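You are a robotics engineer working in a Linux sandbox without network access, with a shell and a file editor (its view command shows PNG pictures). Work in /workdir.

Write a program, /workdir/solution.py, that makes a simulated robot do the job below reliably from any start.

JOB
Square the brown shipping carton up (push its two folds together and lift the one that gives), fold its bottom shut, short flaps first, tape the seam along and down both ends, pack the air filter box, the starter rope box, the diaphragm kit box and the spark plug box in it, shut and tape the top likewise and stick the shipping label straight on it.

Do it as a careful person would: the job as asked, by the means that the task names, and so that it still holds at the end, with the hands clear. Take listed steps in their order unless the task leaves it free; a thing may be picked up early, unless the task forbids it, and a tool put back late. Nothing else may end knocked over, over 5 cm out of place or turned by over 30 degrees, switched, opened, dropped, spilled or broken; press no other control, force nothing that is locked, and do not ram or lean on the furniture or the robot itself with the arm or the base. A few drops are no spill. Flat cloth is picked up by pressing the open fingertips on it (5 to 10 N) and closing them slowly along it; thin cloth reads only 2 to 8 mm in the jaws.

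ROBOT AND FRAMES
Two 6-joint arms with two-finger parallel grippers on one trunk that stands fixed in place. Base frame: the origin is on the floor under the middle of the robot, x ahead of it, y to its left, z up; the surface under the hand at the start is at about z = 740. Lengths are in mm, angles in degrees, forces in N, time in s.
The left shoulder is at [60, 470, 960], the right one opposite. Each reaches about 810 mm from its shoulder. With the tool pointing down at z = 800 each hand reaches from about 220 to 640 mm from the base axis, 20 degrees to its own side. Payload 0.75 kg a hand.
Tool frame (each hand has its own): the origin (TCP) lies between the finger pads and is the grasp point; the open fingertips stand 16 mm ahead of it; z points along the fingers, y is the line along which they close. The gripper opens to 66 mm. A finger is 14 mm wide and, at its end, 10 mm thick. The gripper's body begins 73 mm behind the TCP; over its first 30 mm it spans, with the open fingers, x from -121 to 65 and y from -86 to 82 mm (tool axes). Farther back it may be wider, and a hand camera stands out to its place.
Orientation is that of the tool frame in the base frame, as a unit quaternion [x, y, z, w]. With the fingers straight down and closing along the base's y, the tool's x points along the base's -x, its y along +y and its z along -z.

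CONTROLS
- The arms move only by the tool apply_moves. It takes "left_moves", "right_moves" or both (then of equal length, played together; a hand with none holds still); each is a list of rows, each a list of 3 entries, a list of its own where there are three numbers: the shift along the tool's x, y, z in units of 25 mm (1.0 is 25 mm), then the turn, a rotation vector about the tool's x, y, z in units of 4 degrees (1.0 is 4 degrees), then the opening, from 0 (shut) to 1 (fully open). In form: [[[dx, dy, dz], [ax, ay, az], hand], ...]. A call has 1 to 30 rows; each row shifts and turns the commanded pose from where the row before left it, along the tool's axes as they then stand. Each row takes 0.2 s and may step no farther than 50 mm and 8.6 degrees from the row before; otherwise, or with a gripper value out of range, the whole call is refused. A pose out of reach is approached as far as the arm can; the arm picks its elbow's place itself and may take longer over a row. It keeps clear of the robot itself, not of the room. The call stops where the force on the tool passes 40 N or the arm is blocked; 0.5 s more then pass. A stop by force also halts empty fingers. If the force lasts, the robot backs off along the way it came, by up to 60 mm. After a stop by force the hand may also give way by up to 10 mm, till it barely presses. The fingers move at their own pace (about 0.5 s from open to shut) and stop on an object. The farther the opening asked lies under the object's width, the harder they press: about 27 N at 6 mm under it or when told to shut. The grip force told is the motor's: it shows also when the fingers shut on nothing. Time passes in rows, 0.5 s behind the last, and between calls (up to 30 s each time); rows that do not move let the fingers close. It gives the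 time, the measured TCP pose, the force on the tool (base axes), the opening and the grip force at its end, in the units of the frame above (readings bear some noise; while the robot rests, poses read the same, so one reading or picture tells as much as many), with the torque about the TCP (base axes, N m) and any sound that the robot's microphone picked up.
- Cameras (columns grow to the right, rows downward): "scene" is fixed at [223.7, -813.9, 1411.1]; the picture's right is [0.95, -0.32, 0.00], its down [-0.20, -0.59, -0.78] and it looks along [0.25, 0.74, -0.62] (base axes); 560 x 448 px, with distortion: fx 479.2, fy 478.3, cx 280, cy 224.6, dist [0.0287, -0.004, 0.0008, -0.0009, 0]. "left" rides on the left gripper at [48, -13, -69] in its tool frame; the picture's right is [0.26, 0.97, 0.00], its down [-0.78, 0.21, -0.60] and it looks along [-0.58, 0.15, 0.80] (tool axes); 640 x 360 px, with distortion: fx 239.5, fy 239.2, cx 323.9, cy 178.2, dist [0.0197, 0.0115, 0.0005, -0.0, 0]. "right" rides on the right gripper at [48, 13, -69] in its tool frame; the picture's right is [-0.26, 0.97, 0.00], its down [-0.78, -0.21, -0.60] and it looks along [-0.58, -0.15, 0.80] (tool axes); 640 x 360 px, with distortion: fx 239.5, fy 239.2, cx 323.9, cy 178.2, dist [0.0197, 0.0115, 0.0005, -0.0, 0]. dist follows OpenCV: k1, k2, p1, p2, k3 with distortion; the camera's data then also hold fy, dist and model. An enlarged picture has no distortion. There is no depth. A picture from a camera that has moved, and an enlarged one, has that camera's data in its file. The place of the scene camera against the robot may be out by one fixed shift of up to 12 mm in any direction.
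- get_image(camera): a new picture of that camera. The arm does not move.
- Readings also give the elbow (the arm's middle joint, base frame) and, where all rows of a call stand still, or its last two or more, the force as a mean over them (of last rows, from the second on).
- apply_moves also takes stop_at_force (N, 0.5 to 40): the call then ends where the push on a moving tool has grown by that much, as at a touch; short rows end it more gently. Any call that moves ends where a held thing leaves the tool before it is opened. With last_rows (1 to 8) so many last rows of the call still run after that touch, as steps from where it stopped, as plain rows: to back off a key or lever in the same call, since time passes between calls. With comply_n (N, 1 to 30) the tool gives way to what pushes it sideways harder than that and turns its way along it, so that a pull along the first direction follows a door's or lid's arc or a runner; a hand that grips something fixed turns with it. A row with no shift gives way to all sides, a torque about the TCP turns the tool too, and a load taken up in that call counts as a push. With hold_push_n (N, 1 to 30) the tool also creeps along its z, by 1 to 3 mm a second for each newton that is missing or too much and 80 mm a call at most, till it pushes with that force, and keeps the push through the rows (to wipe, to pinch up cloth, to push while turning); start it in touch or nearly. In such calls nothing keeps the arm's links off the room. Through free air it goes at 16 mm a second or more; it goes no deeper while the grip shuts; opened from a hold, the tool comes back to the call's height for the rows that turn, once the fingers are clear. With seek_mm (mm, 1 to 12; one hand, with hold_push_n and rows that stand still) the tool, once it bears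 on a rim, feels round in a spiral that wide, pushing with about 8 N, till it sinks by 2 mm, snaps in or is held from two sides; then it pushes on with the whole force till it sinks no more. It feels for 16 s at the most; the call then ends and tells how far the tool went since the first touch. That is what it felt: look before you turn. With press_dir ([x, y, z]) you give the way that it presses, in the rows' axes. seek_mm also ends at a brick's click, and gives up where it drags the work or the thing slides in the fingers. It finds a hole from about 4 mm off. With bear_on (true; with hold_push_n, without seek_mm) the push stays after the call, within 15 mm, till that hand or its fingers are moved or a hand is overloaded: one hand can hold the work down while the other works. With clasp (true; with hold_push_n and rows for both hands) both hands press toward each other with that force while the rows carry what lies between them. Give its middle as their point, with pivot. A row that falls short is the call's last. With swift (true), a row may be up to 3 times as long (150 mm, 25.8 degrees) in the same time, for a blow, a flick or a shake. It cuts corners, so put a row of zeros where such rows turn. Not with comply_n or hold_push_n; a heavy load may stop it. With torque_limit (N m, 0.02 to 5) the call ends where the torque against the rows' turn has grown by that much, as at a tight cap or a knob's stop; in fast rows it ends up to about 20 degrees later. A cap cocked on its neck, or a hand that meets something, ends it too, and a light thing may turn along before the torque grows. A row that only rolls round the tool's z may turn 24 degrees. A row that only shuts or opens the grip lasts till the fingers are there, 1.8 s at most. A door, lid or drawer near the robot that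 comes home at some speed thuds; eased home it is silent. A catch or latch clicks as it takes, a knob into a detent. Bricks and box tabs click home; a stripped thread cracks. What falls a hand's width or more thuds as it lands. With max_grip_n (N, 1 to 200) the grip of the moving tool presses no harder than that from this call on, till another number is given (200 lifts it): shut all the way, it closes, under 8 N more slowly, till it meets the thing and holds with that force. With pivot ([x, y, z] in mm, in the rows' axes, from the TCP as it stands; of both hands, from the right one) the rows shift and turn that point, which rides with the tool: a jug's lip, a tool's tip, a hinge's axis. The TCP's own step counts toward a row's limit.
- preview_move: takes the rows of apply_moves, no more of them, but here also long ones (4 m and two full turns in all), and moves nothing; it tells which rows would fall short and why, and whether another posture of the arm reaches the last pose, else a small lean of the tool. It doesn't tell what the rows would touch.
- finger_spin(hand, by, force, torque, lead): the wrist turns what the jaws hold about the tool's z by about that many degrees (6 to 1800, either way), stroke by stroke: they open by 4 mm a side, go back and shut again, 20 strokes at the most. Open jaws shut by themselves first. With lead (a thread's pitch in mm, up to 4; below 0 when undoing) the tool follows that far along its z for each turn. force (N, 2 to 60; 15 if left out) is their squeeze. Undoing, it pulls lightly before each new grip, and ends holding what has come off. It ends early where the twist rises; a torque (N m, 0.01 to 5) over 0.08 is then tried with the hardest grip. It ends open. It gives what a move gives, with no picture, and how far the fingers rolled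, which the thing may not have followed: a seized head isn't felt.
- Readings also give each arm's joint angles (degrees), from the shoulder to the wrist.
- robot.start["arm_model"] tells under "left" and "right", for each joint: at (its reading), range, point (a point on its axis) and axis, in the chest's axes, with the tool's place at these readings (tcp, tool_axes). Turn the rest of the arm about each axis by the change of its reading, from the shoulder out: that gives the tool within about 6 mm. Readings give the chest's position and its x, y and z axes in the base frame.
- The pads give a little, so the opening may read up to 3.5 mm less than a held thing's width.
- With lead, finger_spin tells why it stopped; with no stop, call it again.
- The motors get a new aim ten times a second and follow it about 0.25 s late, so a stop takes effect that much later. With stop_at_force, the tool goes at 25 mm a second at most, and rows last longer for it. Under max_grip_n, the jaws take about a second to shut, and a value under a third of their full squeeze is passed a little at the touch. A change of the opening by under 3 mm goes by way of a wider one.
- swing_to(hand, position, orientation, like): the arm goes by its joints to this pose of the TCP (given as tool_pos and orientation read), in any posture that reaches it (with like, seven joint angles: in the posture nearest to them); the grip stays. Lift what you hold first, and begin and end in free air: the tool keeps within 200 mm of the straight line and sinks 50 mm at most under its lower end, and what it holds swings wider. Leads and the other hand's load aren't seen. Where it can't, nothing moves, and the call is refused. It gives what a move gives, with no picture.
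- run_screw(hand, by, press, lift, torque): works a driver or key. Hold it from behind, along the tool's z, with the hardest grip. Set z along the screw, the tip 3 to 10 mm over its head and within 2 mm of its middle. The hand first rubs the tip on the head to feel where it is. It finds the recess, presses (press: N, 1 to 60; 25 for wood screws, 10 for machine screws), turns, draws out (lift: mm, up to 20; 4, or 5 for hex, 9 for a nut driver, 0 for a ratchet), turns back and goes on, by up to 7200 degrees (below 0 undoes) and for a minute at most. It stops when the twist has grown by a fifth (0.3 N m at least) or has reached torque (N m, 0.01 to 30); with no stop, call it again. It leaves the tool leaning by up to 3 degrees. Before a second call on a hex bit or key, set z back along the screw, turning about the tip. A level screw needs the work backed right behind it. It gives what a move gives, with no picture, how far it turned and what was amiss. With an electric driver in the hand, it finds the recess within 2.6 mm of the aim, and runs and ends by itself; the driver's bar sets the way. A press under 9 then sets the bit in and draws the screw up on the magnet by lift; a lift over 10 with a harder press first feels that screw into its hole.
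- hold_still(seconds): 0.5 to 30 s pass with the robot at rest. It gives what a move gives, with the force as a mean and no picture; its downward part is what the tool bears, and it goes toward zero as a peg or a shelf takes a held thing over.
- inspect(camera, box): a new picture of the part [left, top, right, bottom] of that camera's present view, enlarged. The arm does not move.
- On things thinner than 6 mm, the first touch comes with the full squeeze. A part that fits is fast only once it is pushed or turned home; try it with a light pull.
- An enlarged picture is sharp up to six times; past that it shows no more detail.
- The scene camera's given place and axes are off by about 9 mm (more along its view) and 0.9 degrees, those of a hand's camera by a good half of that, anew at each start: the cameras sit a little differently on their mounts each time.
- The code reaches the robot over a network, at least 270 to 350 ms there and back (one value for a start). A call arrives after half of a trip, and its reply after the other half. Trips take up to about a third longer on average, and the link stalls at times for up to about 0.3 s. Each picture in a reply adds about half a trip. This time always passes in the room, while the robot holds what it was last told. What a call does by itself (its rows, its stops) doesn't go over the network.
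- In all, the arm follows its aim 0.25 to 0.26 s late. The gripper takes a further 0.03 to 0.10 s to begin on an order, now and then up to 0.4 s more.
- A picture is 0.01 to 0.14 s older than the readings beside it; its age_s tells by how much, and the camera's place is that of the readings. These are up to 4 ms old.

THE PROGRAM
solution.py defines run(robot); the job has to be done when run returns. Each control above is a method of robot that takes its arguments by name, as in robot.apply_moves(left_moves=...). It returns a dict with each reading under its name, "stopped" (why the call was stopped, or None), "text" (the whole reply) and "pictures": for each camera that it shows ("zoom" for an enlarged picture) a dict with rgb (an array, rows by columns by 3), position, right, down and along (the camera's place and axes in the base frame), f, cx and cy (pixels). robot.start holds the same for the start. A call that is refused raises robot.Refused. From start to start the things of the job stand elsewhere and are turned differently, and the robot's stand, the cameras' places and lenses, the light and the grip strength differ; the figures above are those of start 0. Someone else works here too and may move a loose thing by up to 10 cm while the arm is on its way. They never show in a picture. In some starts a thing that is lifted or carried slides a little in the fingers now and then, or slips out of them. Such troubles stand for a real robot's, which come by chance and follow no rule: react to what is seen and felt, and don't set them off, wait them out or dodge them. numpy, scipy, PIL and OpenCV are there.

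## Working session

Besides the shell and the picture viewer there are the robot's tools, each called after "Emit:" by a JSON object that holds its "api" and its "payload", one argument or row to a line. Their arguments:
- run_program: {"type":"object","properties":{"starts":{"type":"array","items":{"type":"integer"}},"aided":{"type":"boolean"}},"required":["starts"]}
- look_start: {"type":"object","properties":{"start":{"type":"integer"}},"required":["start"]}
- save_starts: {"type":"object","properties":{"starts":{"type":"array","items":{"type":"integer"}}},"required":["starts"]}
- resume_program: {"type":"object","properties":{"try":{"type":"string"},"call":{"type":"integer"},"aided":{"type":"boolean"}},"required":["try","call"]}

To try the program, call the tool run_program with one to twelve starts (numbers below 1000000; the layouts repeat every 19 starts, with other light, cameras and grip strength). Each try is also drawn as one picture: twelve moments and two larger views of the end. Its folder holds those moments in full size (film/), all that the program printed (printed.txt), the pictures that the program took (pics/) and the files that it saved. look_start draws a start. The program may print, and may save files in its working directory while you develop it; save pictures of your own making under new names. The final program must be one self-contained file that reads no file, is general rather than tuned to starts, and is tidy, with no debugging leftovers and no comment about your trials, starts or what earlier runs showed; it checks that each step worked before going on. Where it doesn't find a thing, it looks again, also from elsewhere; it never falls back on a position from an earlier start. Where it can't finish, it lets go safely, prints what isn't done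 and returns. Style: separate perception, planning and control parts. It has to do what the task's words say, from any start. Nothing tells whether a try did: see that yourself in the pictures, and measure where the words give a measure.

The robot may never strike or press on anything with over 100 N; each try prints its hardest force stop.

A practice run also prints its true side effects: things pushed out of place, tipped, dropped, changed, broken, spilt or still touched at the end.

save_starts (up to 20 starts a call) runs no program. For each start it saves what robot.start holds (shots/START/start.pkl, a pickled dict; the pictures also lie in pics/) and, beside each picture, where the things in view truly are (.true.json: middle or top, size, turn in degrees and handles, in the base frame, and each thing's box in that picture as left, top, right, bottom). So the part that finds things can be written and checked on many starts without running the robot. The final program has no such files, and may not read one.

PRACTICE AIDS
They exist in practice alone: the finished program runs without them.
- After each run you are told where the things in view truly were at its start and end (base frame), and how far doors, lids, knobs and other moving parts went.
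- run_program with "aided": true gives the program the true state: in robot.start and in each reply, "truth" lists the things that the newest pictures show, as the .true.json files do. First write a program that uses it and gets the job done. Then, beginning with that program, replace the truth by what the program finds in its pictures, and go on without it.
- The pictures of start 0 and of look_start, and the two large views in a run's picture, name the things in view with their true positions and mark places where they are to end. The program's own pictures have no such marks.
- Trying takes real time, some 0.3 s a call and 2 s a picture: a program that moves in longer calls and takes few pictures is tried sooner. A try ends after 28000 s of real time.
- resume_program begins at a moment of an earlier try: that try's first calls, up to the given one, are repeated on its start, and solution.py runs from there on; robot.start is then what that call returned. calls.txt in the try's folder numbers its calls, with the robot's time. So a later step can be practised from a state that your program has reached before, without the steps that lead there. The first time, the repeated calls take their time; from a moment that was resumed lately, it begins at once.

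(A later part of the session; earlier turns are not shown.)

```bash
cd /workdir; ls; wc -l src/*.py dev/*.py; cat src/a_geometry.py
```

```text
dev
pics
runs
shots
solution.py
src
start0
tools
v
   327 src/a_geometry.py
   271 src/b_camera.py
   214 src/c_things.py
   268 src/d_control.py
   472 src/e_plan.py
   243 src/f_job.py
    29 dev/aid.py
    43 dev/cal.py
    46 dev/coll.py
    30 dev/dry.py
    15 dev/dry2.py
     9 dev/dry3.py
    15 dev/exp_pack.py
    29 dev/flaps.py
    18 dev/gen_poses.py
   100 dev/h.py
    47 dev/kin.py
    25 dev/lay.py
  1795 dev/lib.py
    12 dev/plot.py
    80 dev/rob.py
     9 dev/t.py
    17 dev/t1.py
    46 dev/t10.py
    11 dev/t11.py
    15 dev/t12.py
    23 dev/t13.py
    23 dev/t14.py
    20 dev/t15.py
    13 dev/t16.py
     9 dev/t17.py
    12 dev/t18.py
    13 dev/t19.py
     7 dev/t2.py
     9 dev/t20.py
    17 dev/t21.py
     9 dev/t3.py
    13 dev/t4.py
    17 dev/t5.py
    22 dev/t6.py
    15 dev/t7.py
    29 dev/t8.py
    18 dev/t9.py
    18 dev/t_box.py
     9 dev/t_lab.py
    17 dev/t_p.py
    20 dev/t_sq.py
    31 dev/t_win.py
    43 dev/vis.py
  4593 total
"""Squares up, tapes, packs, shuts and labels a shipping carton with two arms.

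Parts: geometry and kinematics, perception, control, planning, and the job's steps.
Lengths are in mm, angles in degrees, forces in N; places are in the base frame.
"""
import functools
import itertools
import re

import cv2
import numpy as np
from scipy.ndimage import map_coordinates
from scipy.optimize import least_squares
from scipy.spatial.distance import cdist
from scipy.spatial.transform import Rotation


class Failure(Exception):
    """A step could not be finished."""


# ======================================================================================
# Geometry and kinematics
# ======================================================================================

TABLE = 740.0
HANDS = ("left", "right")
SIDE = {"left": 1, "right": -1}
X, Y, UP = np.eye(3)
POINTING_DOWN = np.diag([-1.0, 1.0, -1.0])
JOINT_RANGE = np.array([[-175, 175], [-104, 70], [2, 178], [-175, 175], [-105, 126], [-175, 175]], float)
ELBOW_OFFSET, UPPER_ARM, FOREARM, WRIST_TO_TCP = 59.5, 300.0, 300.0, 199.7
UPRIGHT_WRIST = np.array([0, 0, 90, 0, 80, 0], float)
FULL_OPENING = 66.0
TIP = 16.0


def vec(*values):
    return np.array(values, float)


def unit(v):
    return np.asarray(v, float) / np.linalg.norm(v)


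def cosd(a):
    return np.cos(np.radians(a))


def sind(a):
    return np.sin(np.radians(a))


def bearing(v):
    return float(np.degrees(np.arctan2(v[1], v[0])))


def wrap(angle, period=360.0):
    return (angle + period / 2) % period - period / 2


def rot_x(a):
    c, s = cosd(a), sind(a)
    return np.array([[1, 0, 0], [0, c, -s], [0, s, c]])


def rot_y(a):
    c, s = cosd(a), sind(a)
    return np.array([[c, 0, s], [0, 1, 0], [-s, 0, c]])


def rot_z(a):
    c, s = cosd(a), sind(a)
    return np.array([[c, -s, 0], [s, c, 0], [0, 0, 1]])


def rot_of(rotvec):
    return cv2.Rodrigues(np.radians(np.asarray(rotvec, float)))[0]


def rotvec_of(rot):
    return np.degrees(Rotation.from_matrix(rot).as_rotvec())


def axes_from(z, x=None, y=None):
    """Axes with z as given, and x or y as near to the given direction as can be."""
    z = unit(z)
    if y is None:
        y = np.cross(z, x)
    x = unit(np.cross(y, z))
    return np.column_stack([x, np.cross(z, x), z])


class Pose:
    """A place and three axes (the columns of rot)."""

    def __init__(self, pos=(0, 0, 0), rot=np.eye(3)):
        self.pos, self.rot = np.array(pos, float), np.array(rot, float)

    def __matmul__(self, other):
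        if isinstance(other, Pose):
            return Pose(self.pos + self.rot @ other.pos, self.rot @ other.rot)
        return np.asarray(other, float) @ self.rot.T + self.pos

    def inv(self):
        return Pose(-self.rot.T @ self.pos, self.rot.T)

    def shifted(self, by):
        return Pose(self.pos + by, self.rot)

    def advanced(self, by):
        return self.shifted(by * self.rot[:, 2])

    def toward(self, other, part):
        turn = rot_of(part * rotvec_of(self.rot.T @ other.rot))
        return Pose(self.pos + part * (other.pos - self.pos), self.rot @ turn)

    def gap(self, other):
        """Distance and angle to another pose."""
        return np.linalg.norm(other.pos - self.pos), np.linalg.norm(rotvec_of(self.rot.T @ other.rot))

    @property
    def yaw(self):
        return bearing(self.rot[:, 0])


def on_table(x, y, yaw=0.0, z=TABLE):
    return Pose((x, y, z), rot_z(yaw))


def corners(half):
    return np.array(list(itertools.product((-1, 1), repeat=3))) * half


def off_block(points, pose, half):
    """How far the points are outside a block with those half sizes; below 0 inside it."""
    over = np.abs((points - pose.pos) @ pose.rot) - half
    return np.linalg.norm(np.maximum(over, 0), axis=-1) + np.minimum(over.max(-1), 0)


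def shoulder(hand):
    return vec(60, 470 * SIDE[hand], 960)


def arm_points(hand, q):
    """Elbow, wrist and tool pose at these joint angles."""
    s = -SIDE[hand]
    rot = rot_z(s * q[0]) @ rot_y(q[1])
    elbow = shoulder(hand) + rot @ vec(ELBOW_OFFSET, 0, UPPER_ARM)
    rot = rot @ rot_y(q[2])
    wrist = elbow + FOREARM * rot[:, 2]
    rot = rot @ rot_z(s * q[3]) @ rot_y(q[4]) @ rot_z(s * q[5])
    return elbow, wrist, Pose(wrist + WRIST_TO_TCP * rot[:, 2], rot)


def forward(hand, q):
    return arm_points(hand, q)[2]


def joint_axes(hand, q):
    """A point on each joint's axis, and the axes."""
    s = -SIDE[hand]
    elbow, wrist, tool = arm_points(hand, q)
    across = rot_z(s * q[0])[:, 1]
    fore = rot_z(s * q[0]) @ rot_y(q[1] + q[2]) @ rot_z(s * q[3])
    return (np.array([shoulder(hand), shoulder(hand), elbow, wrist, wrist, wrist]),
            np.array([s * UP, across, across, s * fore[:, 2], fore[:, 1], s * tool.rot[:, 2]]))


def joint_torques(hand, q, point, force):
    """The joints' torques (N m) that a force at that point makes."""
    origins, axes = joint_axes(hand, q)
    return (np.cross(point - origins, force) * axes).sum(1) / 1000


def postures(hand, pose):
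    """Both sets of joint angles (wrist flipped or not) that give the pose, whatever the ranges."""
    s = -SIDE[hand]
    wrist = pose.pos - WRIST_TO_TCP * pose.rot[:, 2] - shoulder(hand)
    out, upper = np.hypot(wrist[0], wrist[1]), np.hypot(ELBOW_OFFSET, UPPER_ARM)
    cos_bend = (wrist @ wrist - upper ** 2 - FOREARM ** 2) / (2 * upper * FOREARM)
    if abs(cos_bend) > 1:
        return []
    bend, lead = np.degrees(np.arccos(cos_bend)), bearing((UPPER_ARM, ELBOW_OFFSET))
    q1, q3 = bearing(wrist), bend + lead
    q2 = bearing((wrist[2], out)) - bearing((upper + FOREARM * cos_bend, FOREARM * sind(bend))) - lead
    m = (rot_z(q1) @ rot_y(q2 + q3)).T @ pose.rot
    q5 = np.degrees(np.arccos(np.clip(m[2, 2], -1, 1)))
    return [vec(s * q1, q2, q3, s * bearing(k * m[:, 2]), k * q5, s * bearing((-k * m[2, 0], k * m[2, 1])))
            for k in (1, -1)]


def joint_room(q):
    """How far the joints are from the ends of their ranges; a nearly straight arm counts as an end."""
    return min(np.minimum(q - JOINT_RANGE[:, 0], JOINT_RANGE[:, 1] - q).min(), q[2] - 20)


def inverse(hand, pose, near=UPRIGHT_WRIST, room=0.0):
    """The reachable posture nearest to the given one, or None."""
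    found = [q for q in postures(hand, pose) if joint_room(q) >= room]
    return min(found, key=lambda q: np.abs(q - near)[3:].sum(), default=None)


def line(start, *goals, step=30.0, turn=6.0):
    """Poses along straight lines through the goals, in steps of at most that length and turn."""
    path = []
    for goal in goals:
        distance, angle = start.gap(goal)
        count = max(1, int(np.ceil(max(distance / step, angle / turn) - 1e-6)))
        path += [start.toward(goal, k / count) for k in range(1, count + 1)]
        start = goal
    return path


def joint_line(hand, start, goal, step=36.0, turn=7.0):
    """Joint angles along a straight line in joint space, in steps that keep the tool to those limits."""
    fine = np.linspace(start, goal, 25)
    poses = [forward(hand, q) for q in fine]
    cost = np.cumsum([0] + [max(np.divide(a.gap(b), (step, turn))) + 1e-6 for a, b in zip(poses, poses[1:])])
    parts = np.interp(np.linspace(0, cost[-1], int(np.ceil(cost[-1])) + 1), cost, np.linspace(0, 1, 25))
    return [start + part * (goal - start) for part in parts[1:]]


# The carton's measures, from hinge to hinge: half its length and width, the card's thickness,
# and for the long and the short flaps how far their hinges are from the middle.
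HALF_LENGTH, HALF_WIDTH, CARD, FLAP = 110.0, 75.0, 3.5, 76.2
LONG_HINGE, SHORT_HINGE = 50.8, 46.8
HALF_OUTSIDE = vec(HALF_LENGTH + CARD, HALF_WIDTH + CARD, LONG_HINGE + CARD / 2)
WALLS, BOTTOM, TOP = ("left", "right", "front", "back"), -1, 1


class Carton:
    """The carton in axes at its middle: x toward the right wall, y toward the front wall, z toward the top.

    The corner angle is 0 when it is flat and 90 when it is square; a flap's is 0 when open and 90 when shut.
    """

    def __init__(self, pose, corner=90.0, flaps=None):
        self.pose, self.corner = pose, corner
        self.flaps = {**{(wall, end): 0.0 for wall in WALLS for end in (BOTTOM, TOP)}, **(flaps or {})}

    @staticmethod
    def resting(x, y, yaw, roll, flaps=None, corner=90.0):
        """The carton on the table, rolled about its length: upright at 0, on its front at -90, bottom up at 180."""
        pose = Pose((x, y, 0), rot_z(yaw) @ rot_x(roll))
        return Carton(pose.shifted(UP * (TABLE - Carton(pose, corner, flaps).points()[:, 2].min())), corner, flaps)

    @staticmethod
    def lying(front, corner):
        """The carton that lies on its front wall, whose middle is at that place on the table."""
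        middle = (HALF_WIDTH * cosd(corner), 0, CARD + HALF_WIDTH * sind(corner))
        return Carton(front @ Pose(middle, rot_x(-90)), corner)

    def wall(self, name):
        """Axes in the middle of a wall's card, with y toward the top and z outward."""
        across = vec(cosd(self.corner), -sind(self.corner), 0)
        if name in ("left", "right"):
            middle, outward = vec(HALF_LENGTH, 0, 0), np.cross(UP, across)
        else:
            middle, outward = -HALF_WIDTH * across, vec(0, 1, 0)
        sign = 1 if name in ("right", "front") else -1
        return self.pose @ Pose(sign * (middle + outward * CARD / 2), axes_from(sign * outward, y=UP))

    def flap(self, name, end, angle=None):
        """Axes in the middle of a flap's hinge, with y toward its free edge and z outward."""
        hinge = SHORT_HINGE if name in ("left", "right") else LONG_HINGE
        angle = self.flaps[name, end] if angle is None else angle
        return self.wall(name) @ Pose((0, end * hinge, 0), rot_z(90 - 90 * end) @ rot_x(-angle))

    def panels(self):
        """Each wall and flap by name: the axes in its middle, and its half sizes."""
        found = {}
        for name in WALLS:
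            half, hinge = (HALF_WIDTH, SHORT_HINGE) if name in ("left", "right") else (HALF_LENGTH, LONG_HINGE)
            found[name] = self.wall(name), vec(half, hinge, CARD / 2)
            for end in (BOTTOM, TOP):
                found[name, end] = self.flap(name, end) @ Pose((0, FLAP / 2, 0)), vec(half - 2, FLAP / 2, CARD / 2)
        return found

    def points(self):
        """The corners of all its panels."""
        return np.concatenate([pose @ corners(half) for pose, half in self.panels().values()])

    def rim(self):
        """Points along the edges of all its panels."""
        square = np.concatenate([np.linspace(a, b, 7) for a, b in (((-1, -1), (1, -1)), ((-1, 1), (1, 1)), ((-1, -1), (-1, 1)), ((1, -1), (1, 1)))])
        return np.concatenate([pose @ (np.c_[square, np.ones(len(square))] * half) for pose, half in self.panels().values()])

    def moved(self, pose):
        return Carton(pose, self.corner, self.flaps)

    @property
    def roll(self):
        return 90.0 * round(bearing((self.pose.rot[2, 2], self.pose.rot[2, 1])) / 90)

    @property
    def upper_end(self):
        return TOP if self.pose.rot[2, 2] > 0 else BOTTOM

    @property
    def standing(self):
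        """Level axes in the middle of the carton that stands on one of its ends."""
        return Pose(self.pose.pos, rot_z(self.pose.yaw))

    def upper_flaps(self):
        """The flaps of the upper end, by where they are as seen from the robot."""
        end = self.upper_end
        far, near = ("front", "back") if end == TOP else ("back", "front")
        return {"left": ("left", end), "right": ("right", end), "far": (far, end), "near": (near, end)}

    def set_upper(self, **angles):
        self.flaps.update({self.upper_flaps()[place]: angle for place, angle in angles.items()})


# The tape gun, in axes at its middle as it lies: x from the handle to the roller, y toward the roll.
GUN_LEVEL, GUN_WEIGHT = TABLE + 29, 4.5
GUN_MASS_CENTRE, ROLL, ROLL_RADIUS, ROLLER, ROLLER_RADIUS = vec(30, 0, 0), vec(35.5, 8.5, 0), 55.0, vec(141.5, -51, 0), 12.0
HANDLE, HANDLE_HALF, HUB_RADIUS = vec(-88.5, -17, 0), vec(65, 11, 15), 37.0
GUN_BLOCKS = ([(Pose(HANDLE), HANDLE_HALF), (Pose((110, -38, 0)), vec(44, 25, 29))] +
              [(Pose(ROLL, rot_z(turn)), vec(52, 22, 29)) for turn in range(0, 180, 45)])

# Half sizes of the boxes, and of the label, whose y points along it into its feeder.
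BOXES = {"air filter box": vec(42, 28, 17), "starter rope box": vec(33, 27, 15),
         "diaphragm kit box": vec(36, 24, 11), "spark plug box": vec(44, 13, 13)}
BOX_COLOURS = dict(zip(BOXES, ("blue", "green", "red", "yellow")))
LABEL_LEVEL, LABEL_HALF = TABLE + 75, vec(38, 57, 0)
FEEDER, FEEDER_HALF = vec(0, 26, -37.5), vec(60, 59, 37.5)
```

```bash
cd /workdir; cat src/b_camera.py
```

```text
# ======================================================================================
# Perception: cameras and their calibration
# ======================================================================================

class View:
    """One picture with its camera; the camera's axes are right, down and along."""

    def __init__(self, picture):
        self.rgb = np.asarray(picture["rgb"])
        u, _, vt = np.linalg.svd(np.column_stack([picture[k] for k in ("right", "down", "along")]))
        self.pose = self.told = Pose(picture["position"], u @ vt)
        self.focal = vec(picture["f"], picture.get("fy", picture["f"]))
        self.centre = vec(picture["cx"], picture["cy"]) - 0.5
        self.dist = np.array(picture.get("dist", np.zeros(5)), float)
        self.smooth = cv2.GaussianBlur(self.rgb.astype(np.float32), (0, 0), 0.6)
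        self.size = vec(self.rgb.shape[1], self.rgb.shape[0])

    def masks(self):
        return colour_masks(self)

    def project(self, points, pose=None):
        pose = pose or self.pose
        local = (np.asarray(points, float) - pose.pos) @ pose.rot
        depth = np.maximum(local[..., 2], 1.0)
        x, y = local[..., 0] / depth, local[..., 1] / depth
        k1, k2, p1, p2 = self.dist[:4]
        r2 = np.minimum(x * x + y * y, 4.0)
        radial = 1 + k1 * r2 + k2 * r2 * r2
        x, y = x * radial + 2 * p1 * x * y + p2 * (r2 + 2 * x * x), y * radial + p1 * (r2 + 2 * y * y) + 2 * p2 * x * y
        return np.stack([x, y], -1) * self.focal + self.centre

    def rays(self, pixels, pose=None):
        """Directions of sight through the pixels."""
        flat = (np.asarray(pixels, float).reshape(-1, 1, 2) - self.centre) / self.focal
        flat = cv2.undistortPoints(flat, np.eye(3), self.dist).reshape(-1, 2)
        return np.c_[flat, np.ones(len(flat))] @ (pose or self.pose).rot.T

    def on_level(self, pixels, z, pose=None):
        """Where the pixels lie if they are at height z."""
        pose = pose or self.pose
        rays = self.rays(pixels, pose)
        return pose.pos + rays * ((z - pose.pos[2]) / np.minimum(rays[:, 2:], -1e-3))

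    def shows(self, pixels, border=3):
        return ((pixels >= border) & (pixels < self.size - 1 - border)).all(-1)


def sample(image, pixels):
    """The image's values at these (column, row) places."""
    if image.ndim == 3:
        return np.stack([sample(image[..., k], pixels) for k in range(image.shape[2])], -1)
    return map_coordinates(image, [pixels[..., 1], pixels[..., 0]], order=1, mode="nearest")


def grown(mask, by):
    """The mask grown by so many pixels, or shrunk if that is negative."""
    kernel = cv2.getStructuringElement(cv2.MORPH_ELLIPSE, (2 * abs(by) + 1,) * 2)
    return (cv2.dilate if by > 0 else cv2.erode)(mask.astype(np.uint8), kernel) > 0


def blobs(mask, least):
    """The connected parts of a mask that have at least so many pixels, largest first."""
    count, labels, stats, _ = cv2.connectedComponentsWithStats(mask.astype(np.uint8), connectivity=4)
    order = sorted(range(1, count), key=lambda k: -stats[k, cv2.CC_STAT_AREA])
    return [labels == k for k in order if stats[k, cv2.CC_STAT_AREA] >= least]


def outline_of(mask):
    contours, _ = cv2.findContours(mask.astype(np.uint8), cv2.RETR_EXTERNAL, cv2.CHAIN_APPROX_NONE)
    return np.concatenate(contours).reshape(-1, 2).astype(float)


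def pixels_of(mask):
    return np.argwhere(mask)[:, ::-1].astype(float)


def softened(residuals, scale):
    """Residuals whose squares make the Cauchy loss, so that stray ones count little."""
    return np.sign(residuals) * np.sqrt(np.log1p((residuals / scale) ** 2))


def robot_mask(view):
    """The robot's own parts, which are dark and grey."""
    top, low = view.smooth.max(2), view.smooth.min(2)
    return grown(grown((top < 85) & (top - low < 8 + 0.12 * top), -3), 3)


def colour_masks(view):
    """The picture's pixels by colour. The table's own green takes out the camera's colour cast."""
    logs, light = np.log(cv2.GaussianBlur(view.smooth, (0, 0), 0.6) + 4), view.smooth.max(2)
    red, blue = logs[..., 0] - logs[..., 1], logs[..., 2] - logs[..., 1]
    table = (np.abs(red + 0.15) < 0.12) & (np.abs(blue + 0.14) < 0.13) & (light > 60)
    if table.mean() > 0.02:
        red, blue = red - np.median(red[table]) - 0.14, blue - np.median(blue[table]) - 0.14
    masks = {"table": np.hypot(red + 0.14, blue + 0.14) < 0.085,
             "card": (red > 0.05) & (red < 0.44) & (blue < -0.1) & (blue > -0.72) & (light > 45),
             "carton": (red > 0.03) & (red < 0.6) & (red - blue > 0.22),
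             "tape": (red > 0.3) & (red < 0.62) & (blue < -0.68),
             "blue": (blue > 0.17) & (red < -0.17),
             "green": (red < -0.33) & (blue < -0.2),
             "red": (red > 0.55) & (blue > -0.5),
             "yellow": (blue < -0.62) & (red < 0.1 - 0.22 * blue) & (red > -0.15),
             "white": (np.hypot(red, blue) < 0.1) & (light > 150)}
    return {"robot": robot_mask(view), **{name: mask & (light > 22) for name, mask in masks.items()}}


class Calibration:
    """How an arm and its camera truly lie against their readings."""

    SPREAD = vec(1, 0.6, 0.4, 3, 1.5, 3, 5, 5, 5, 0.5, 0.5, 0.5, 2.5, 2.5, 1)

    def __init__(self, hand, values=np.zeros(15)):
        self.hand, self.values = hand, np.array(values)
        self.joint_zero, self.base_shift = self.values[:6], self.values[12:]
        self.mount_shift, self.mount_turn = self.values[6:9], rot_of(self.values[9:12])

    def tool(self, read, q):
        """The tool's true pose, from its read pose and joint angles."""
        slip = forward(self.hand, q + self.joint_zero) @ forward(self.hand, q).inv()
        return (slip @ read).shifted(self.base_shift)

    def camera(self, told, read, q):
        mount = read.inv() @ told
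        return self.tool(read, q) @ Pose(mount.pos + self.mount_shift, self.mount_turn @ mount.rot)


# The flat carton, in axes at the middle of its lower long wall: x toward the fold that
# rises, y toward the top flaps.
FLAT_LEFT, FLAT_RIGHT, FLAT_HALF_WIDTH, FLAT_TOP = -110.5, 260.5, 127.0, 12.3
FLAT_MIDDLE = (FLAT_LEFT + FLAT_RIGHT) / 2


def flat_edges(spacing=7.0):
    """Points on the flat carton's outline, with their outward directions and the layer they are on."""
    def slope(x):
        return 6.9 + (x + 110) * 0.036

    edges = [((-111, -44, 6.9), (-111, 44, 6.9), (-1, 0, 0), 0), ((261, -47, FLAT_TOP), (261, 47, FLAT_TOP), (1, 0, 0), 0)]
    for s in (1, -1):
        edges += [((-104, 127 * s, 3), (34, 127 * s, 3), (0, s, 0), 1),
                  ((-104, 123.2 * s, slope(-104)), (34, 123.2 * s, slope(34)), (0, s, 0), 2),
                  ((46, 127 * s, FLAT_TOP), (254, 127 * s, FLAT_TOP), (0, s, 0), 0),
                  ((-108, 54 * s, 6.9), (-108, 120 * s, 6.9), (-1, 0, 0), 0),
                  ((258, 54 * s, FLAT_TOP), (258, 124 * s, FLAT_TOP), (1, 0, 0), 0)]
    rows = [np.r_[point, out, layer] for a, b, out, layer in edges
            for point in np.linspace(a, b, int(np.linalg.norm(np.subtract(a, b)) / spacing) + 1)]
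    rows = np.array(rows)
    return rows[:, :3], rows[:, 3:6], rows[:, 6]


def flat_blob(view, near=None):
    """The flat carton's pixels: the card-coloured patch of the right size on the table."""
    best, best_area = None, 25e3
    for blob in blobs(grown(grown(view.masks["card"], 2), -4), 1500):
        points = view.on_level(outline_of(blob), TABLE + 10)[:, :2].astype(np.float32)
        middle, sides, _ = cv2.minAreaRect(points)
        area = cv2.contourArea(cv2.convexHull(points))
        off = np.hypot(*np.subtract(middle, (400, -70) if near is None else near[:2]))
        if off < 260 and max(sides) < 480 and min(sides) < 350 and area > best_area:
            best, best_area = grown(blob, 2), area
    return best


def flat_rim(view, blob):
    """The blob's outline where it is the carton's own, not a finger's or the picture's."""
    rim = outline_of(blob)[::3]
    return rim[view.shows(rim) & (sample(grown(view.masks["robot"], 6).astype(np.float32), rim) == 0)]


def off_flat_outline(points, flat):
    local = np.abs((flat.inv() @ points)[:, :2] - (FLAT_MIDDLE, 0)) - ((FLAT_RIGHT - FLAT_LEFT) / 2 - 2, FLAT_HALF_WIDTH)
    return np.linalg.norm(np.maximum(local, 0), axis=1) + np.minimum(local.max(1), 0)


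def find_flat(view):
    """The flat carton's pose from one picture, or None. Its slots tell which end is which."""
    blob = flat_blob(view)
    if blob is None:
        return None
    points = view.on_level(flat_rim(view, blob), TABLE + 10)
    middle = view.on_level(pixels_of(blob)[::7], TABLE + 10).mean(0)

    def pose(x):
        return on_table(x[0], x[1], x[2]) @ Pose((-FLAT_MIDDLE, 0, 0))

    fits = [least_squares(lambda x: softened(off_flat_outline(points, pose(x)), 12), (middle[0], middle[1], yaw))
            for yaw in range(-180, 0, 30)]
    x = min(fits, key=lambda fit: fit.cost).x
    own = view.masks["robot"].astype(np.float32)

    def slot_depth(flat):
        grid = np.array([[(40 + dx, s * y, 11) for dx in np.arange(-30, 31)] for s in (1, -1) for y in range(65, 115, 6)])
        pixels = view.project(flat @ grid)
        red = sample(view.smooth[..., 0], pixels)
        clear = (sample(own, pixels).max(1) == 0) & view.shows(pixels).all(1)
        return np.median((np.median(red, 1) - red.min(1))[clear]) if clear.any() else 25.0

    return max((pose(x), pose(x + (0, 0, 180))), key=slot_depth)


def card_edges(view, camera, points, outward, reach):
    """Near each outline point, where bright card ends: the pixels, their normals, and which were found."""
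    pixels = view.project(points, camera)
    along = view.project(points + np.cross(outward, UP), camera) - pixels
    normal = np.c_[along[:, 1], -along[:, 0]] / np.linalg.norm(along, axis=1)[:, None]
    normal *= np.sign(((view.project(points + outward, camera) - pixels) * normal).sum(1))[:, None]
    steps = np.arange(-reach, reach + 0.01, 0.25)
    probes, out = pixels[:, None] + steps[:, None] * normal[:, None], normal[:, None]
    red, card = view.smooth[..., 0], view.masks["card"].astype(np.float32)
    drop = sample(red, probes - 0.8 * out) - sample(red, probes + 0.8 * out)
    drop *= (sample(card, probes - 2.5 * out) > 0.5) & (sample(card, probes + 8 * out) < 0.5)
    peak = drop.argmax(1)
    weight = np.maximum(drop - 0.6 * drop.max(1, keepdims=True), 0) * (np.abs(steps - steps[peak, None]) <= 1.5)
    found = pixels + normal * ((weight @ steps) / (weight.sum(1) + 1e-6))[:, None]
    good = (drop.max(1) > 15) & (peak > 0) & (peak < len(steps) - 1) & view.shows(found)
    return found, normal, good & (sample(grown(view.masks["robot"], 5).astype(np.float32), found) == 0)


def flat_matches(view, camera, flat, reach):
    """Outline points (in the carton's axes) that this picture shows, with their pixels and normals."""
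    points, outward, layer = flat_edges()
    lower, upper = (view.project(flat @ points[layer == k], camera) for k in (1, 2))
    out = view.project(flat @ (points + outward)[layer == 2], camera) - upper
    use = layer == 0
    use[layer == 1] = ((lower - upper) * out).sum(1) > 0
    use[layer == 2] = ~use[layer == 1]
    found, normal, good = card_edges(view, camera, flat @ points[use], outward[use] @ flat.rot.T, reach)
    return points[use][good], found[good], normal[good]


def calibrate(views, flat):
    """Both arms' calibrations and the flat carton's pose, fitted to the hands' pictures of it.

    Also gives, for each picture, the part of its outline points that the fit meets within a pixel.
    """
    rims = [(view, flat_blob(view, flat @ (FLAT_MIDDLE, 0, 0))) for view in views]
    rims = [(view, flat_rim(view, blob)) for view, blob in rims if blob is not None]
    start = np.r_[np.zeros(30), flat.pos[:2], flat.yaw]
    spread = np.r_[Calibration.SPREAD, Calibration.SPREAD, 100, 100, 30]

    def unpack(x):
        arms = {hand: Calibration(hand, x[15 * k:15 * k + 15]) for k, hand in enumerate(HANDS)}
        return arms, on_table(*x[30:])

    def camera(arms, view):
        return arms[view.hand].camera(view.told, view.read, view.joints)

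    def rough(x, scale):
        arms, flat = unpack(x)
        off = [off_flat_outline(view.on_level(rim[::2], TABLE + 10, camera(arms, view)), flat) for view, rim in rims]
        return np.r_[0.3 * softened(np.concatenate(off), scale), (x - start) / spread]

    def misses(x, matches):
        arms, flat = unpack(x)
        return [((view.project(flat @ points, camera(arms, view)) - found) * normal).sum(1)
                for view, (points, found, normal) in zip(views, matches)]

    def fine(x, matches, scale):
        return np.r_[0.5 * softened(np.concatenate(misses(x, matches)), scale), (x - start) / spread]

    x = start
    for scale in (20, 5):
        x = least_squares(rough, x, args=(scale,), x_scale=spread, max_nfev=8).x
    for reach, scale in ((7, 1.5), (3, 0.5), (2, 0.4)):
        arms, flat = unpack(x)
        matches = [flat_matches(view, camera(arms, view), flat, reach) for view in views]
        x = least_squares(fine, x, args=(matches, scale), x_scale=spread, max_nfev=6).x
    return (*unpack(x), [float((np.abs(miss) < 1).sum()) / len(flat_edges()[0]) for miss in misses(x, matches)])
```

```bash
cd /workdir; cat src/c_things.py
```

```text
# ======================================================================================
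# Perception: finding things by their outlines
# ======================================================================================

def silhouette(view, parts, scale=1):
    """The pixels that convex parts cover, each part given by its corner points."""
    cover = np.zeros((int(view.size[1]) // scale, int(view.size[0]) // scale), np.uint8)
    for part in parts:
        pixels = np.clip((view.project(part) + 0.5) / scale - 0.5, -4000, 4000)
        cv2.fillConvexPoly(cover, cv2.convexHull(np.int32(np.round(8 * pixels))), 1, shift=3)
    return cover > 0


def at_pixels(mask, pixels):
    column, row = np.moveaxis(np.round(pixels).astype(int), -1, 0)
    return mask[np.clip(row, 0, mask.shape[0] - 1), np.clip(column, 0, mask.shape[1] - 1)]


def outline_points(view, parts):
    """Points on the parts' joint outline, as blends of their corner points, with its outward normals."""
    points, blends, normals, first = np.concatenate(parts), [], [], 0
    for part in parts:
        pixels = view.project(part)
        hull = cv2.convexHull(np.float32(pixels), returnPoints=False).ravel()
        for a, b in zip(hull, np.roll(hull, -1)):
            along = pixels[b] - pixels[a]
            count = min(int(np.linalg.norm(along) / 5 + 0.5), 24)
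            for share in (np.arange(count) + 0.5) / max(count, 1):
                blends.append(np.bincount((first + a, first + b), (1 - share, share), len(points)))
                normal = unit((along[1], -along[0]))
                normals.append(normal * np.sign(normal @ (pixels[a] - pixels.mean(0))))
        first += len(part)
    blends, normals = np.reshape(blends, (-1, len(points))), np.reshape(normals, (-1, 2))
    pixels = view.project(blends @ points)
    outer = ~at_pixels(silhouette(view, parts), pixels + 3 * normals) | ~view.shows(pixels)
    return blends[outer], normals[outer]


def mask_edges(view, mask, pixels, normals, reach):
    """Where the mask ends near each pixel, along its normal; the colours place that to a part of a pixel."""
    steps = np.arange(-reach - 4, reach + 4.5)
    inside = at_pixels(mask, pixels[:, None] + steps[:, None] * normals[:, None]).astype(float)
    fall = np.lib.stride_tricks.sliding_window_view(inside, 8, axis=1) @ np.repeat((0.25, -0.25), 4)
    places = steps[:fall.shape[1]] + 3.5
    best = (fall - 0.3 * np.abs(places) / reach).argmax(1)
    rough, fine = pixels + places[best, None] * normals, np.linspace(-3, 3, 13)
    colours = sample(view.smooth, rough[:, None] + fine[:, None] * normals[:, None])
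    change = np.linalg.norm(np.diff(colours, axis=1), axis=2) ** 3 + 1e-6
    shift = change @ (fine[1:] - 0.25) / change.sum(1)
    return rough + shift[:, None] * normals, fall[np.arange(len(best)), best] > 0.7


class Fit:
    """A model fitted to its outline in pictures, each with a mask of the thing.

    The model gives the thing's convex parts for some values. "seen" is the share of the outline
    that the pictures show, "met" the share of that which the fit meets, and "doubt" how far
    each value may be off.
    """

    def __init__(self, sights, model, start, spread, reaches=(12, 5, 3), within=1.5):
        self.values = start = np.array(start, float)
        hidden = [grown(view.masks["robot"] & ~mask, 3) for view, mask in sights]
        for reach in reaches:
            parts, matches, shown, total = model(self.values), [], 0, 0
            for (view, mask), robot in zip(sights, hidden):
                blends, normals = outline_points(view, parts)
                pixels = view.project(blends @ np.concatenate(parts))
                found, good = mask_edges(view, mask, pixels, normals, reach)
                clear = view.shows(pixels, 4) & ~at_pixels(robot, pixels)
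                good &= clear & view.shows(found, 4) & ~at_pixels(robot, found)
                matches.append((view, blends[good], found[good], normals[good]))
                shown, total = shown + clear.sum(), total + len(clear)

            def misses(values):
                points = np.concatenate(model(values))
                return np.concatenate([((view.project(blends @ points) - found) * normals).sum(1) for view, blends, found, normals in matches])

            solution = least_squares(lambda values: np.r_[softened(misses(values), reach / 4), (values - start) / spread],
                                     self.values, x_scale=spread, max_nfev=6)
            self.values = solution.x
        self.seen, self.met = shown / max(total, 1), (np.abs(misses(self.values)) < within).sum() / max(shown, 1)
        self.doubt = 2 * np.sqrt(np.diag(np.linalg.inv(solution.jac.T @ solution.jac)))


def filled(mask):
    hull = cv2.convexHull(np.int32(outline_of(mask)))
    return cv2.fillConvexPoly(np.zeros(mask.shape, np.uint8), hull, 1) > 0


def patches(view, colour, level, size, near=None, gaps=3):
    """The patches of a colour that would be a thing of about that size (mm) at that height: each filled, with its place."""
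    for blob in blobs(grown(grown(view.masks[colour], gaps), -gaps), 80)[:8]:
        blob = filled(blob)
        place = view.on_level(pixels_of(blob).mean(0), level)[0]
        span = np.sqrt(blob.sum()) * ((place - view.pose.pos) @ view.pose.rot[:, 2]) / view.focal[0]
        within = np.hypot(*(place - near)[:2]) < 170 if near is not None else 190 < place[0] < 800 and abs(place[1]) < 720
        if within and 0.5 * size < span < 1.9 * size:
            yield blob, place


def best_fit(fits, seen=0.6, met=0.7):
    return max((fit for fit in fits if fit.seen > seen and fit.met > met and fit.doubt[:3].max() < 4), key=lambda fit: fit.met, default=None)


def find_box(view, name, level_at, near=None):
    """The pose of a box that lies flat, or None; level_at gives the height of what lies under a place."""
    half, fits = BOXES[name], []

    def pose(values):
        return on_table(*values, level_at(values) + half[2])

    for blob, place in patches(view, BOX_COLOURS[name], TABLE + 1.3 * half[2], 2 * np.sqrt(half[0] * half[1]), near, gaps=6):
        reach = np.sqrt(blob.sum()) / 5
        fits += [Fit([(view, blob)], lambda values: [pose(values) @ corners(half)], (*place[:2], yaw), (30, 30, 40),
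                     (max(reach, 8), max(reach / 2, 5), 4), 1 + reach / 12) for yaw in (0, 45, 90, 135)]
    fit = best_fit(fits)
    return fit and pose(fit.values)


def find_label(view, near=None):
    """The label's pose on its feeder, or None. Its free end points to the robot."""
    fits = []
    for blob, place in patches(view, "white", LABEL_LEVEL, 93, near):
        fits += [Fit([(view, blob)], lambda values: [on_table(*values, LABEL_LEVEL) @ corners(LABEL_HALF)[::2]],
                     (*place[:2], yaw), (30, 30, 40), (16, 6, 4), 2) for yaw in (-135, -90, -45)]
    fit = best_fit(fits)
    return fit and on_table(*fit.values[:2], wrap(fit.values[2] + 90, 180) - 90, LABEL_LEVEL)


def gun_reds():
    """The gun's red parts: the rounded handle and the face of the hub."""
    handle = [(x * (HANDLE_HALF[0] - inset), y * width, z * height) for x, y, z in corners(np.ones(3))
              for inset, width, height in ((4, 11, 10), (4, 6, 15), (0, 7, 11))]
    hub = [(HUB_RADIUS * cosd(a), HUB_RADIUS * sind(a), 27) for a in range(0, 360, 15)]
    return [HANDLE + handle, ROLL + hub]


def find_gun(view, near=None):
    """The pose of the tape gun as it lies with its roll up, or None."""
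    red, reds, fits = view.masks["red"], gun_reds(), []
    spine = HANDLE + np.linspace(-1, 1, 12)[:, None] * (55, 0, 0)
    for _, place in patches(view, "red", GUN_LEVEL + 27, 66, None if near is None else near @ ROLL):
        poses = [on_table(*place[:2], yaw, GUN_LEVEL) @ Pose(-ROLL) for yaw in range(-180, 180, 4)]
        covered = [(at_pixels(red, pixels) & view.shows(pixels)).mean() for pixels in (view.project(pose @ spine) for pose in poses)]
        start = poses[np.argmax(np.convolve(covered, (1, 2, 3, 2, 1), "same"))]
        fits.append(Fit([(view, red)], lambda values: [on_table(*values, GUN_LEVEL) @ part for part in reds],
                        (*start.pos[:2], start.yaw), (30, 30, 20), (16, 8, 5), 3))
    fit = best_fit(fits, seen=0.45)
    return fit and on_table(*fit.values, GUN_LEVEL)


def find_carton(views, carton, shear=2.0):
    """The carton, fitted from how it is thought to stand; None if it is not seen. Open flaps may have moved too."""
    loose = [flap for flap, angle in carton.flaps.items() if angle < 80 and carton.flap(*flap).rot[2, 1] > 0.3]
    sights = [(view, grown(grown(view.masks["carton"], 1), -1)) for view in views]

    def model(values):
        return Carton.resting(*values[:3], carton.roll, {**carton.flaps, **dict(zip(loose, values[4:]))}, values[3])

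    def parts(values):
        return model(values).points().reshape(-1, 8, 3)

    def fitted(place):
        return Fit(sights, parts, (*place, carton.corner, *(carton.flaps[flap] for flap in loose)),
                   (30, 30, 12, shear, *(1 + min(abs(carton.flaps[flap]), 8) for flap in loose)), (18, 8, 4), 2)

    def overlap(place):
        moved = on_table(*place) @ on_table(*thought).inv() @ shape
        return sum(worth[silhouette(view, moved, 4)].sum() for view, worth in zip(views, worths))

    thought, shape = vec(*carton.pose.pos[:2], carton.pose.yaw), carton.points().reshape(-1, 8, 3)
    fit = best_fit([fitted(thought)], seen=0.35, met=0.6)
    if fit is None:
        worths = [np.where(mask, 1.0, np.where(view.masks["robot"], 0.0, -2.0))[2::4, 2::4] for view, mask in sights]
        places = [thought + step for step in itertools.product(range(-120, 121, 24), range(-120, 121, 24), range(-36, 37, 12))]
        fit = best_fit([fitted(place) for place in sorted(places, key=overlap)[-4:]], seen=0.35, met=0.5)
    return fit and model(fit.values)


class TableMap:
    """Which cells of the table's plane were seen to be bare table, and which were seen white."""

    CELL = 10.0
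    PLACES = np.stack([*np.mgrid[180:820:CELL, -300:700:CELL], np.full((64, 100), TABLE)], -1)

    def __init__(self, views):
        self.bare, self.white = np.zeros((2, *self.PLACES.shape[:2]), bool)
        for view in views:
            sight = self.PLACES - view.pose.pos
            pixels = view.project(self.PLACES)
            shown = view.shows(pixels) & (sight @ view.pose.rot[:, 2] > 100) & (np.linalg.norm(sight, axis=2) < -2.6 * sight[..., 2])
            self.bare |= shown & at_pixels(grown(view.masks["table"], -1), pixels)
            self.white |= shown & at_pixels(view.masks["white"], pixels)

    def covered_by(self, blocks, margin):
        return np.any([off_block(self.PLACES, pose, half + (0, 0, 100)) < margin for pose, half in blocks], axis=0)

    def usable(self, loose):
        """The cells where a thing can be put, once the loose blocks are out of the way."""
        table = grown(grown(self.bare, -1), 1)
        return grown(grown(table | (self.covered_by(loose, 25) & filled(table)), 2), -3)

    def board(self, known):
        """Blocks for the white board that leans back on its foot behind the things, if it was seen."""
        found = blobs(self.white & ~grown(grown(self.bare, -1), 1) & ~self.covered_by(known, 35) & (self.PLACES[..., 0] > 540), 40)
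        if not found:
            return []
        x, y, _ = self.PLACES[found[0]].T
        foot = y[x < x.min() + 60]
        return [(Pose((x.min() - 10 + back + 100, (foot.min() + foot.max()) / 2, TABLE)), vec(100, np.ptp(foot) / 2 + 30, height))
                for back, height in ((0, 60), (25, 130), (60, 280))]
```

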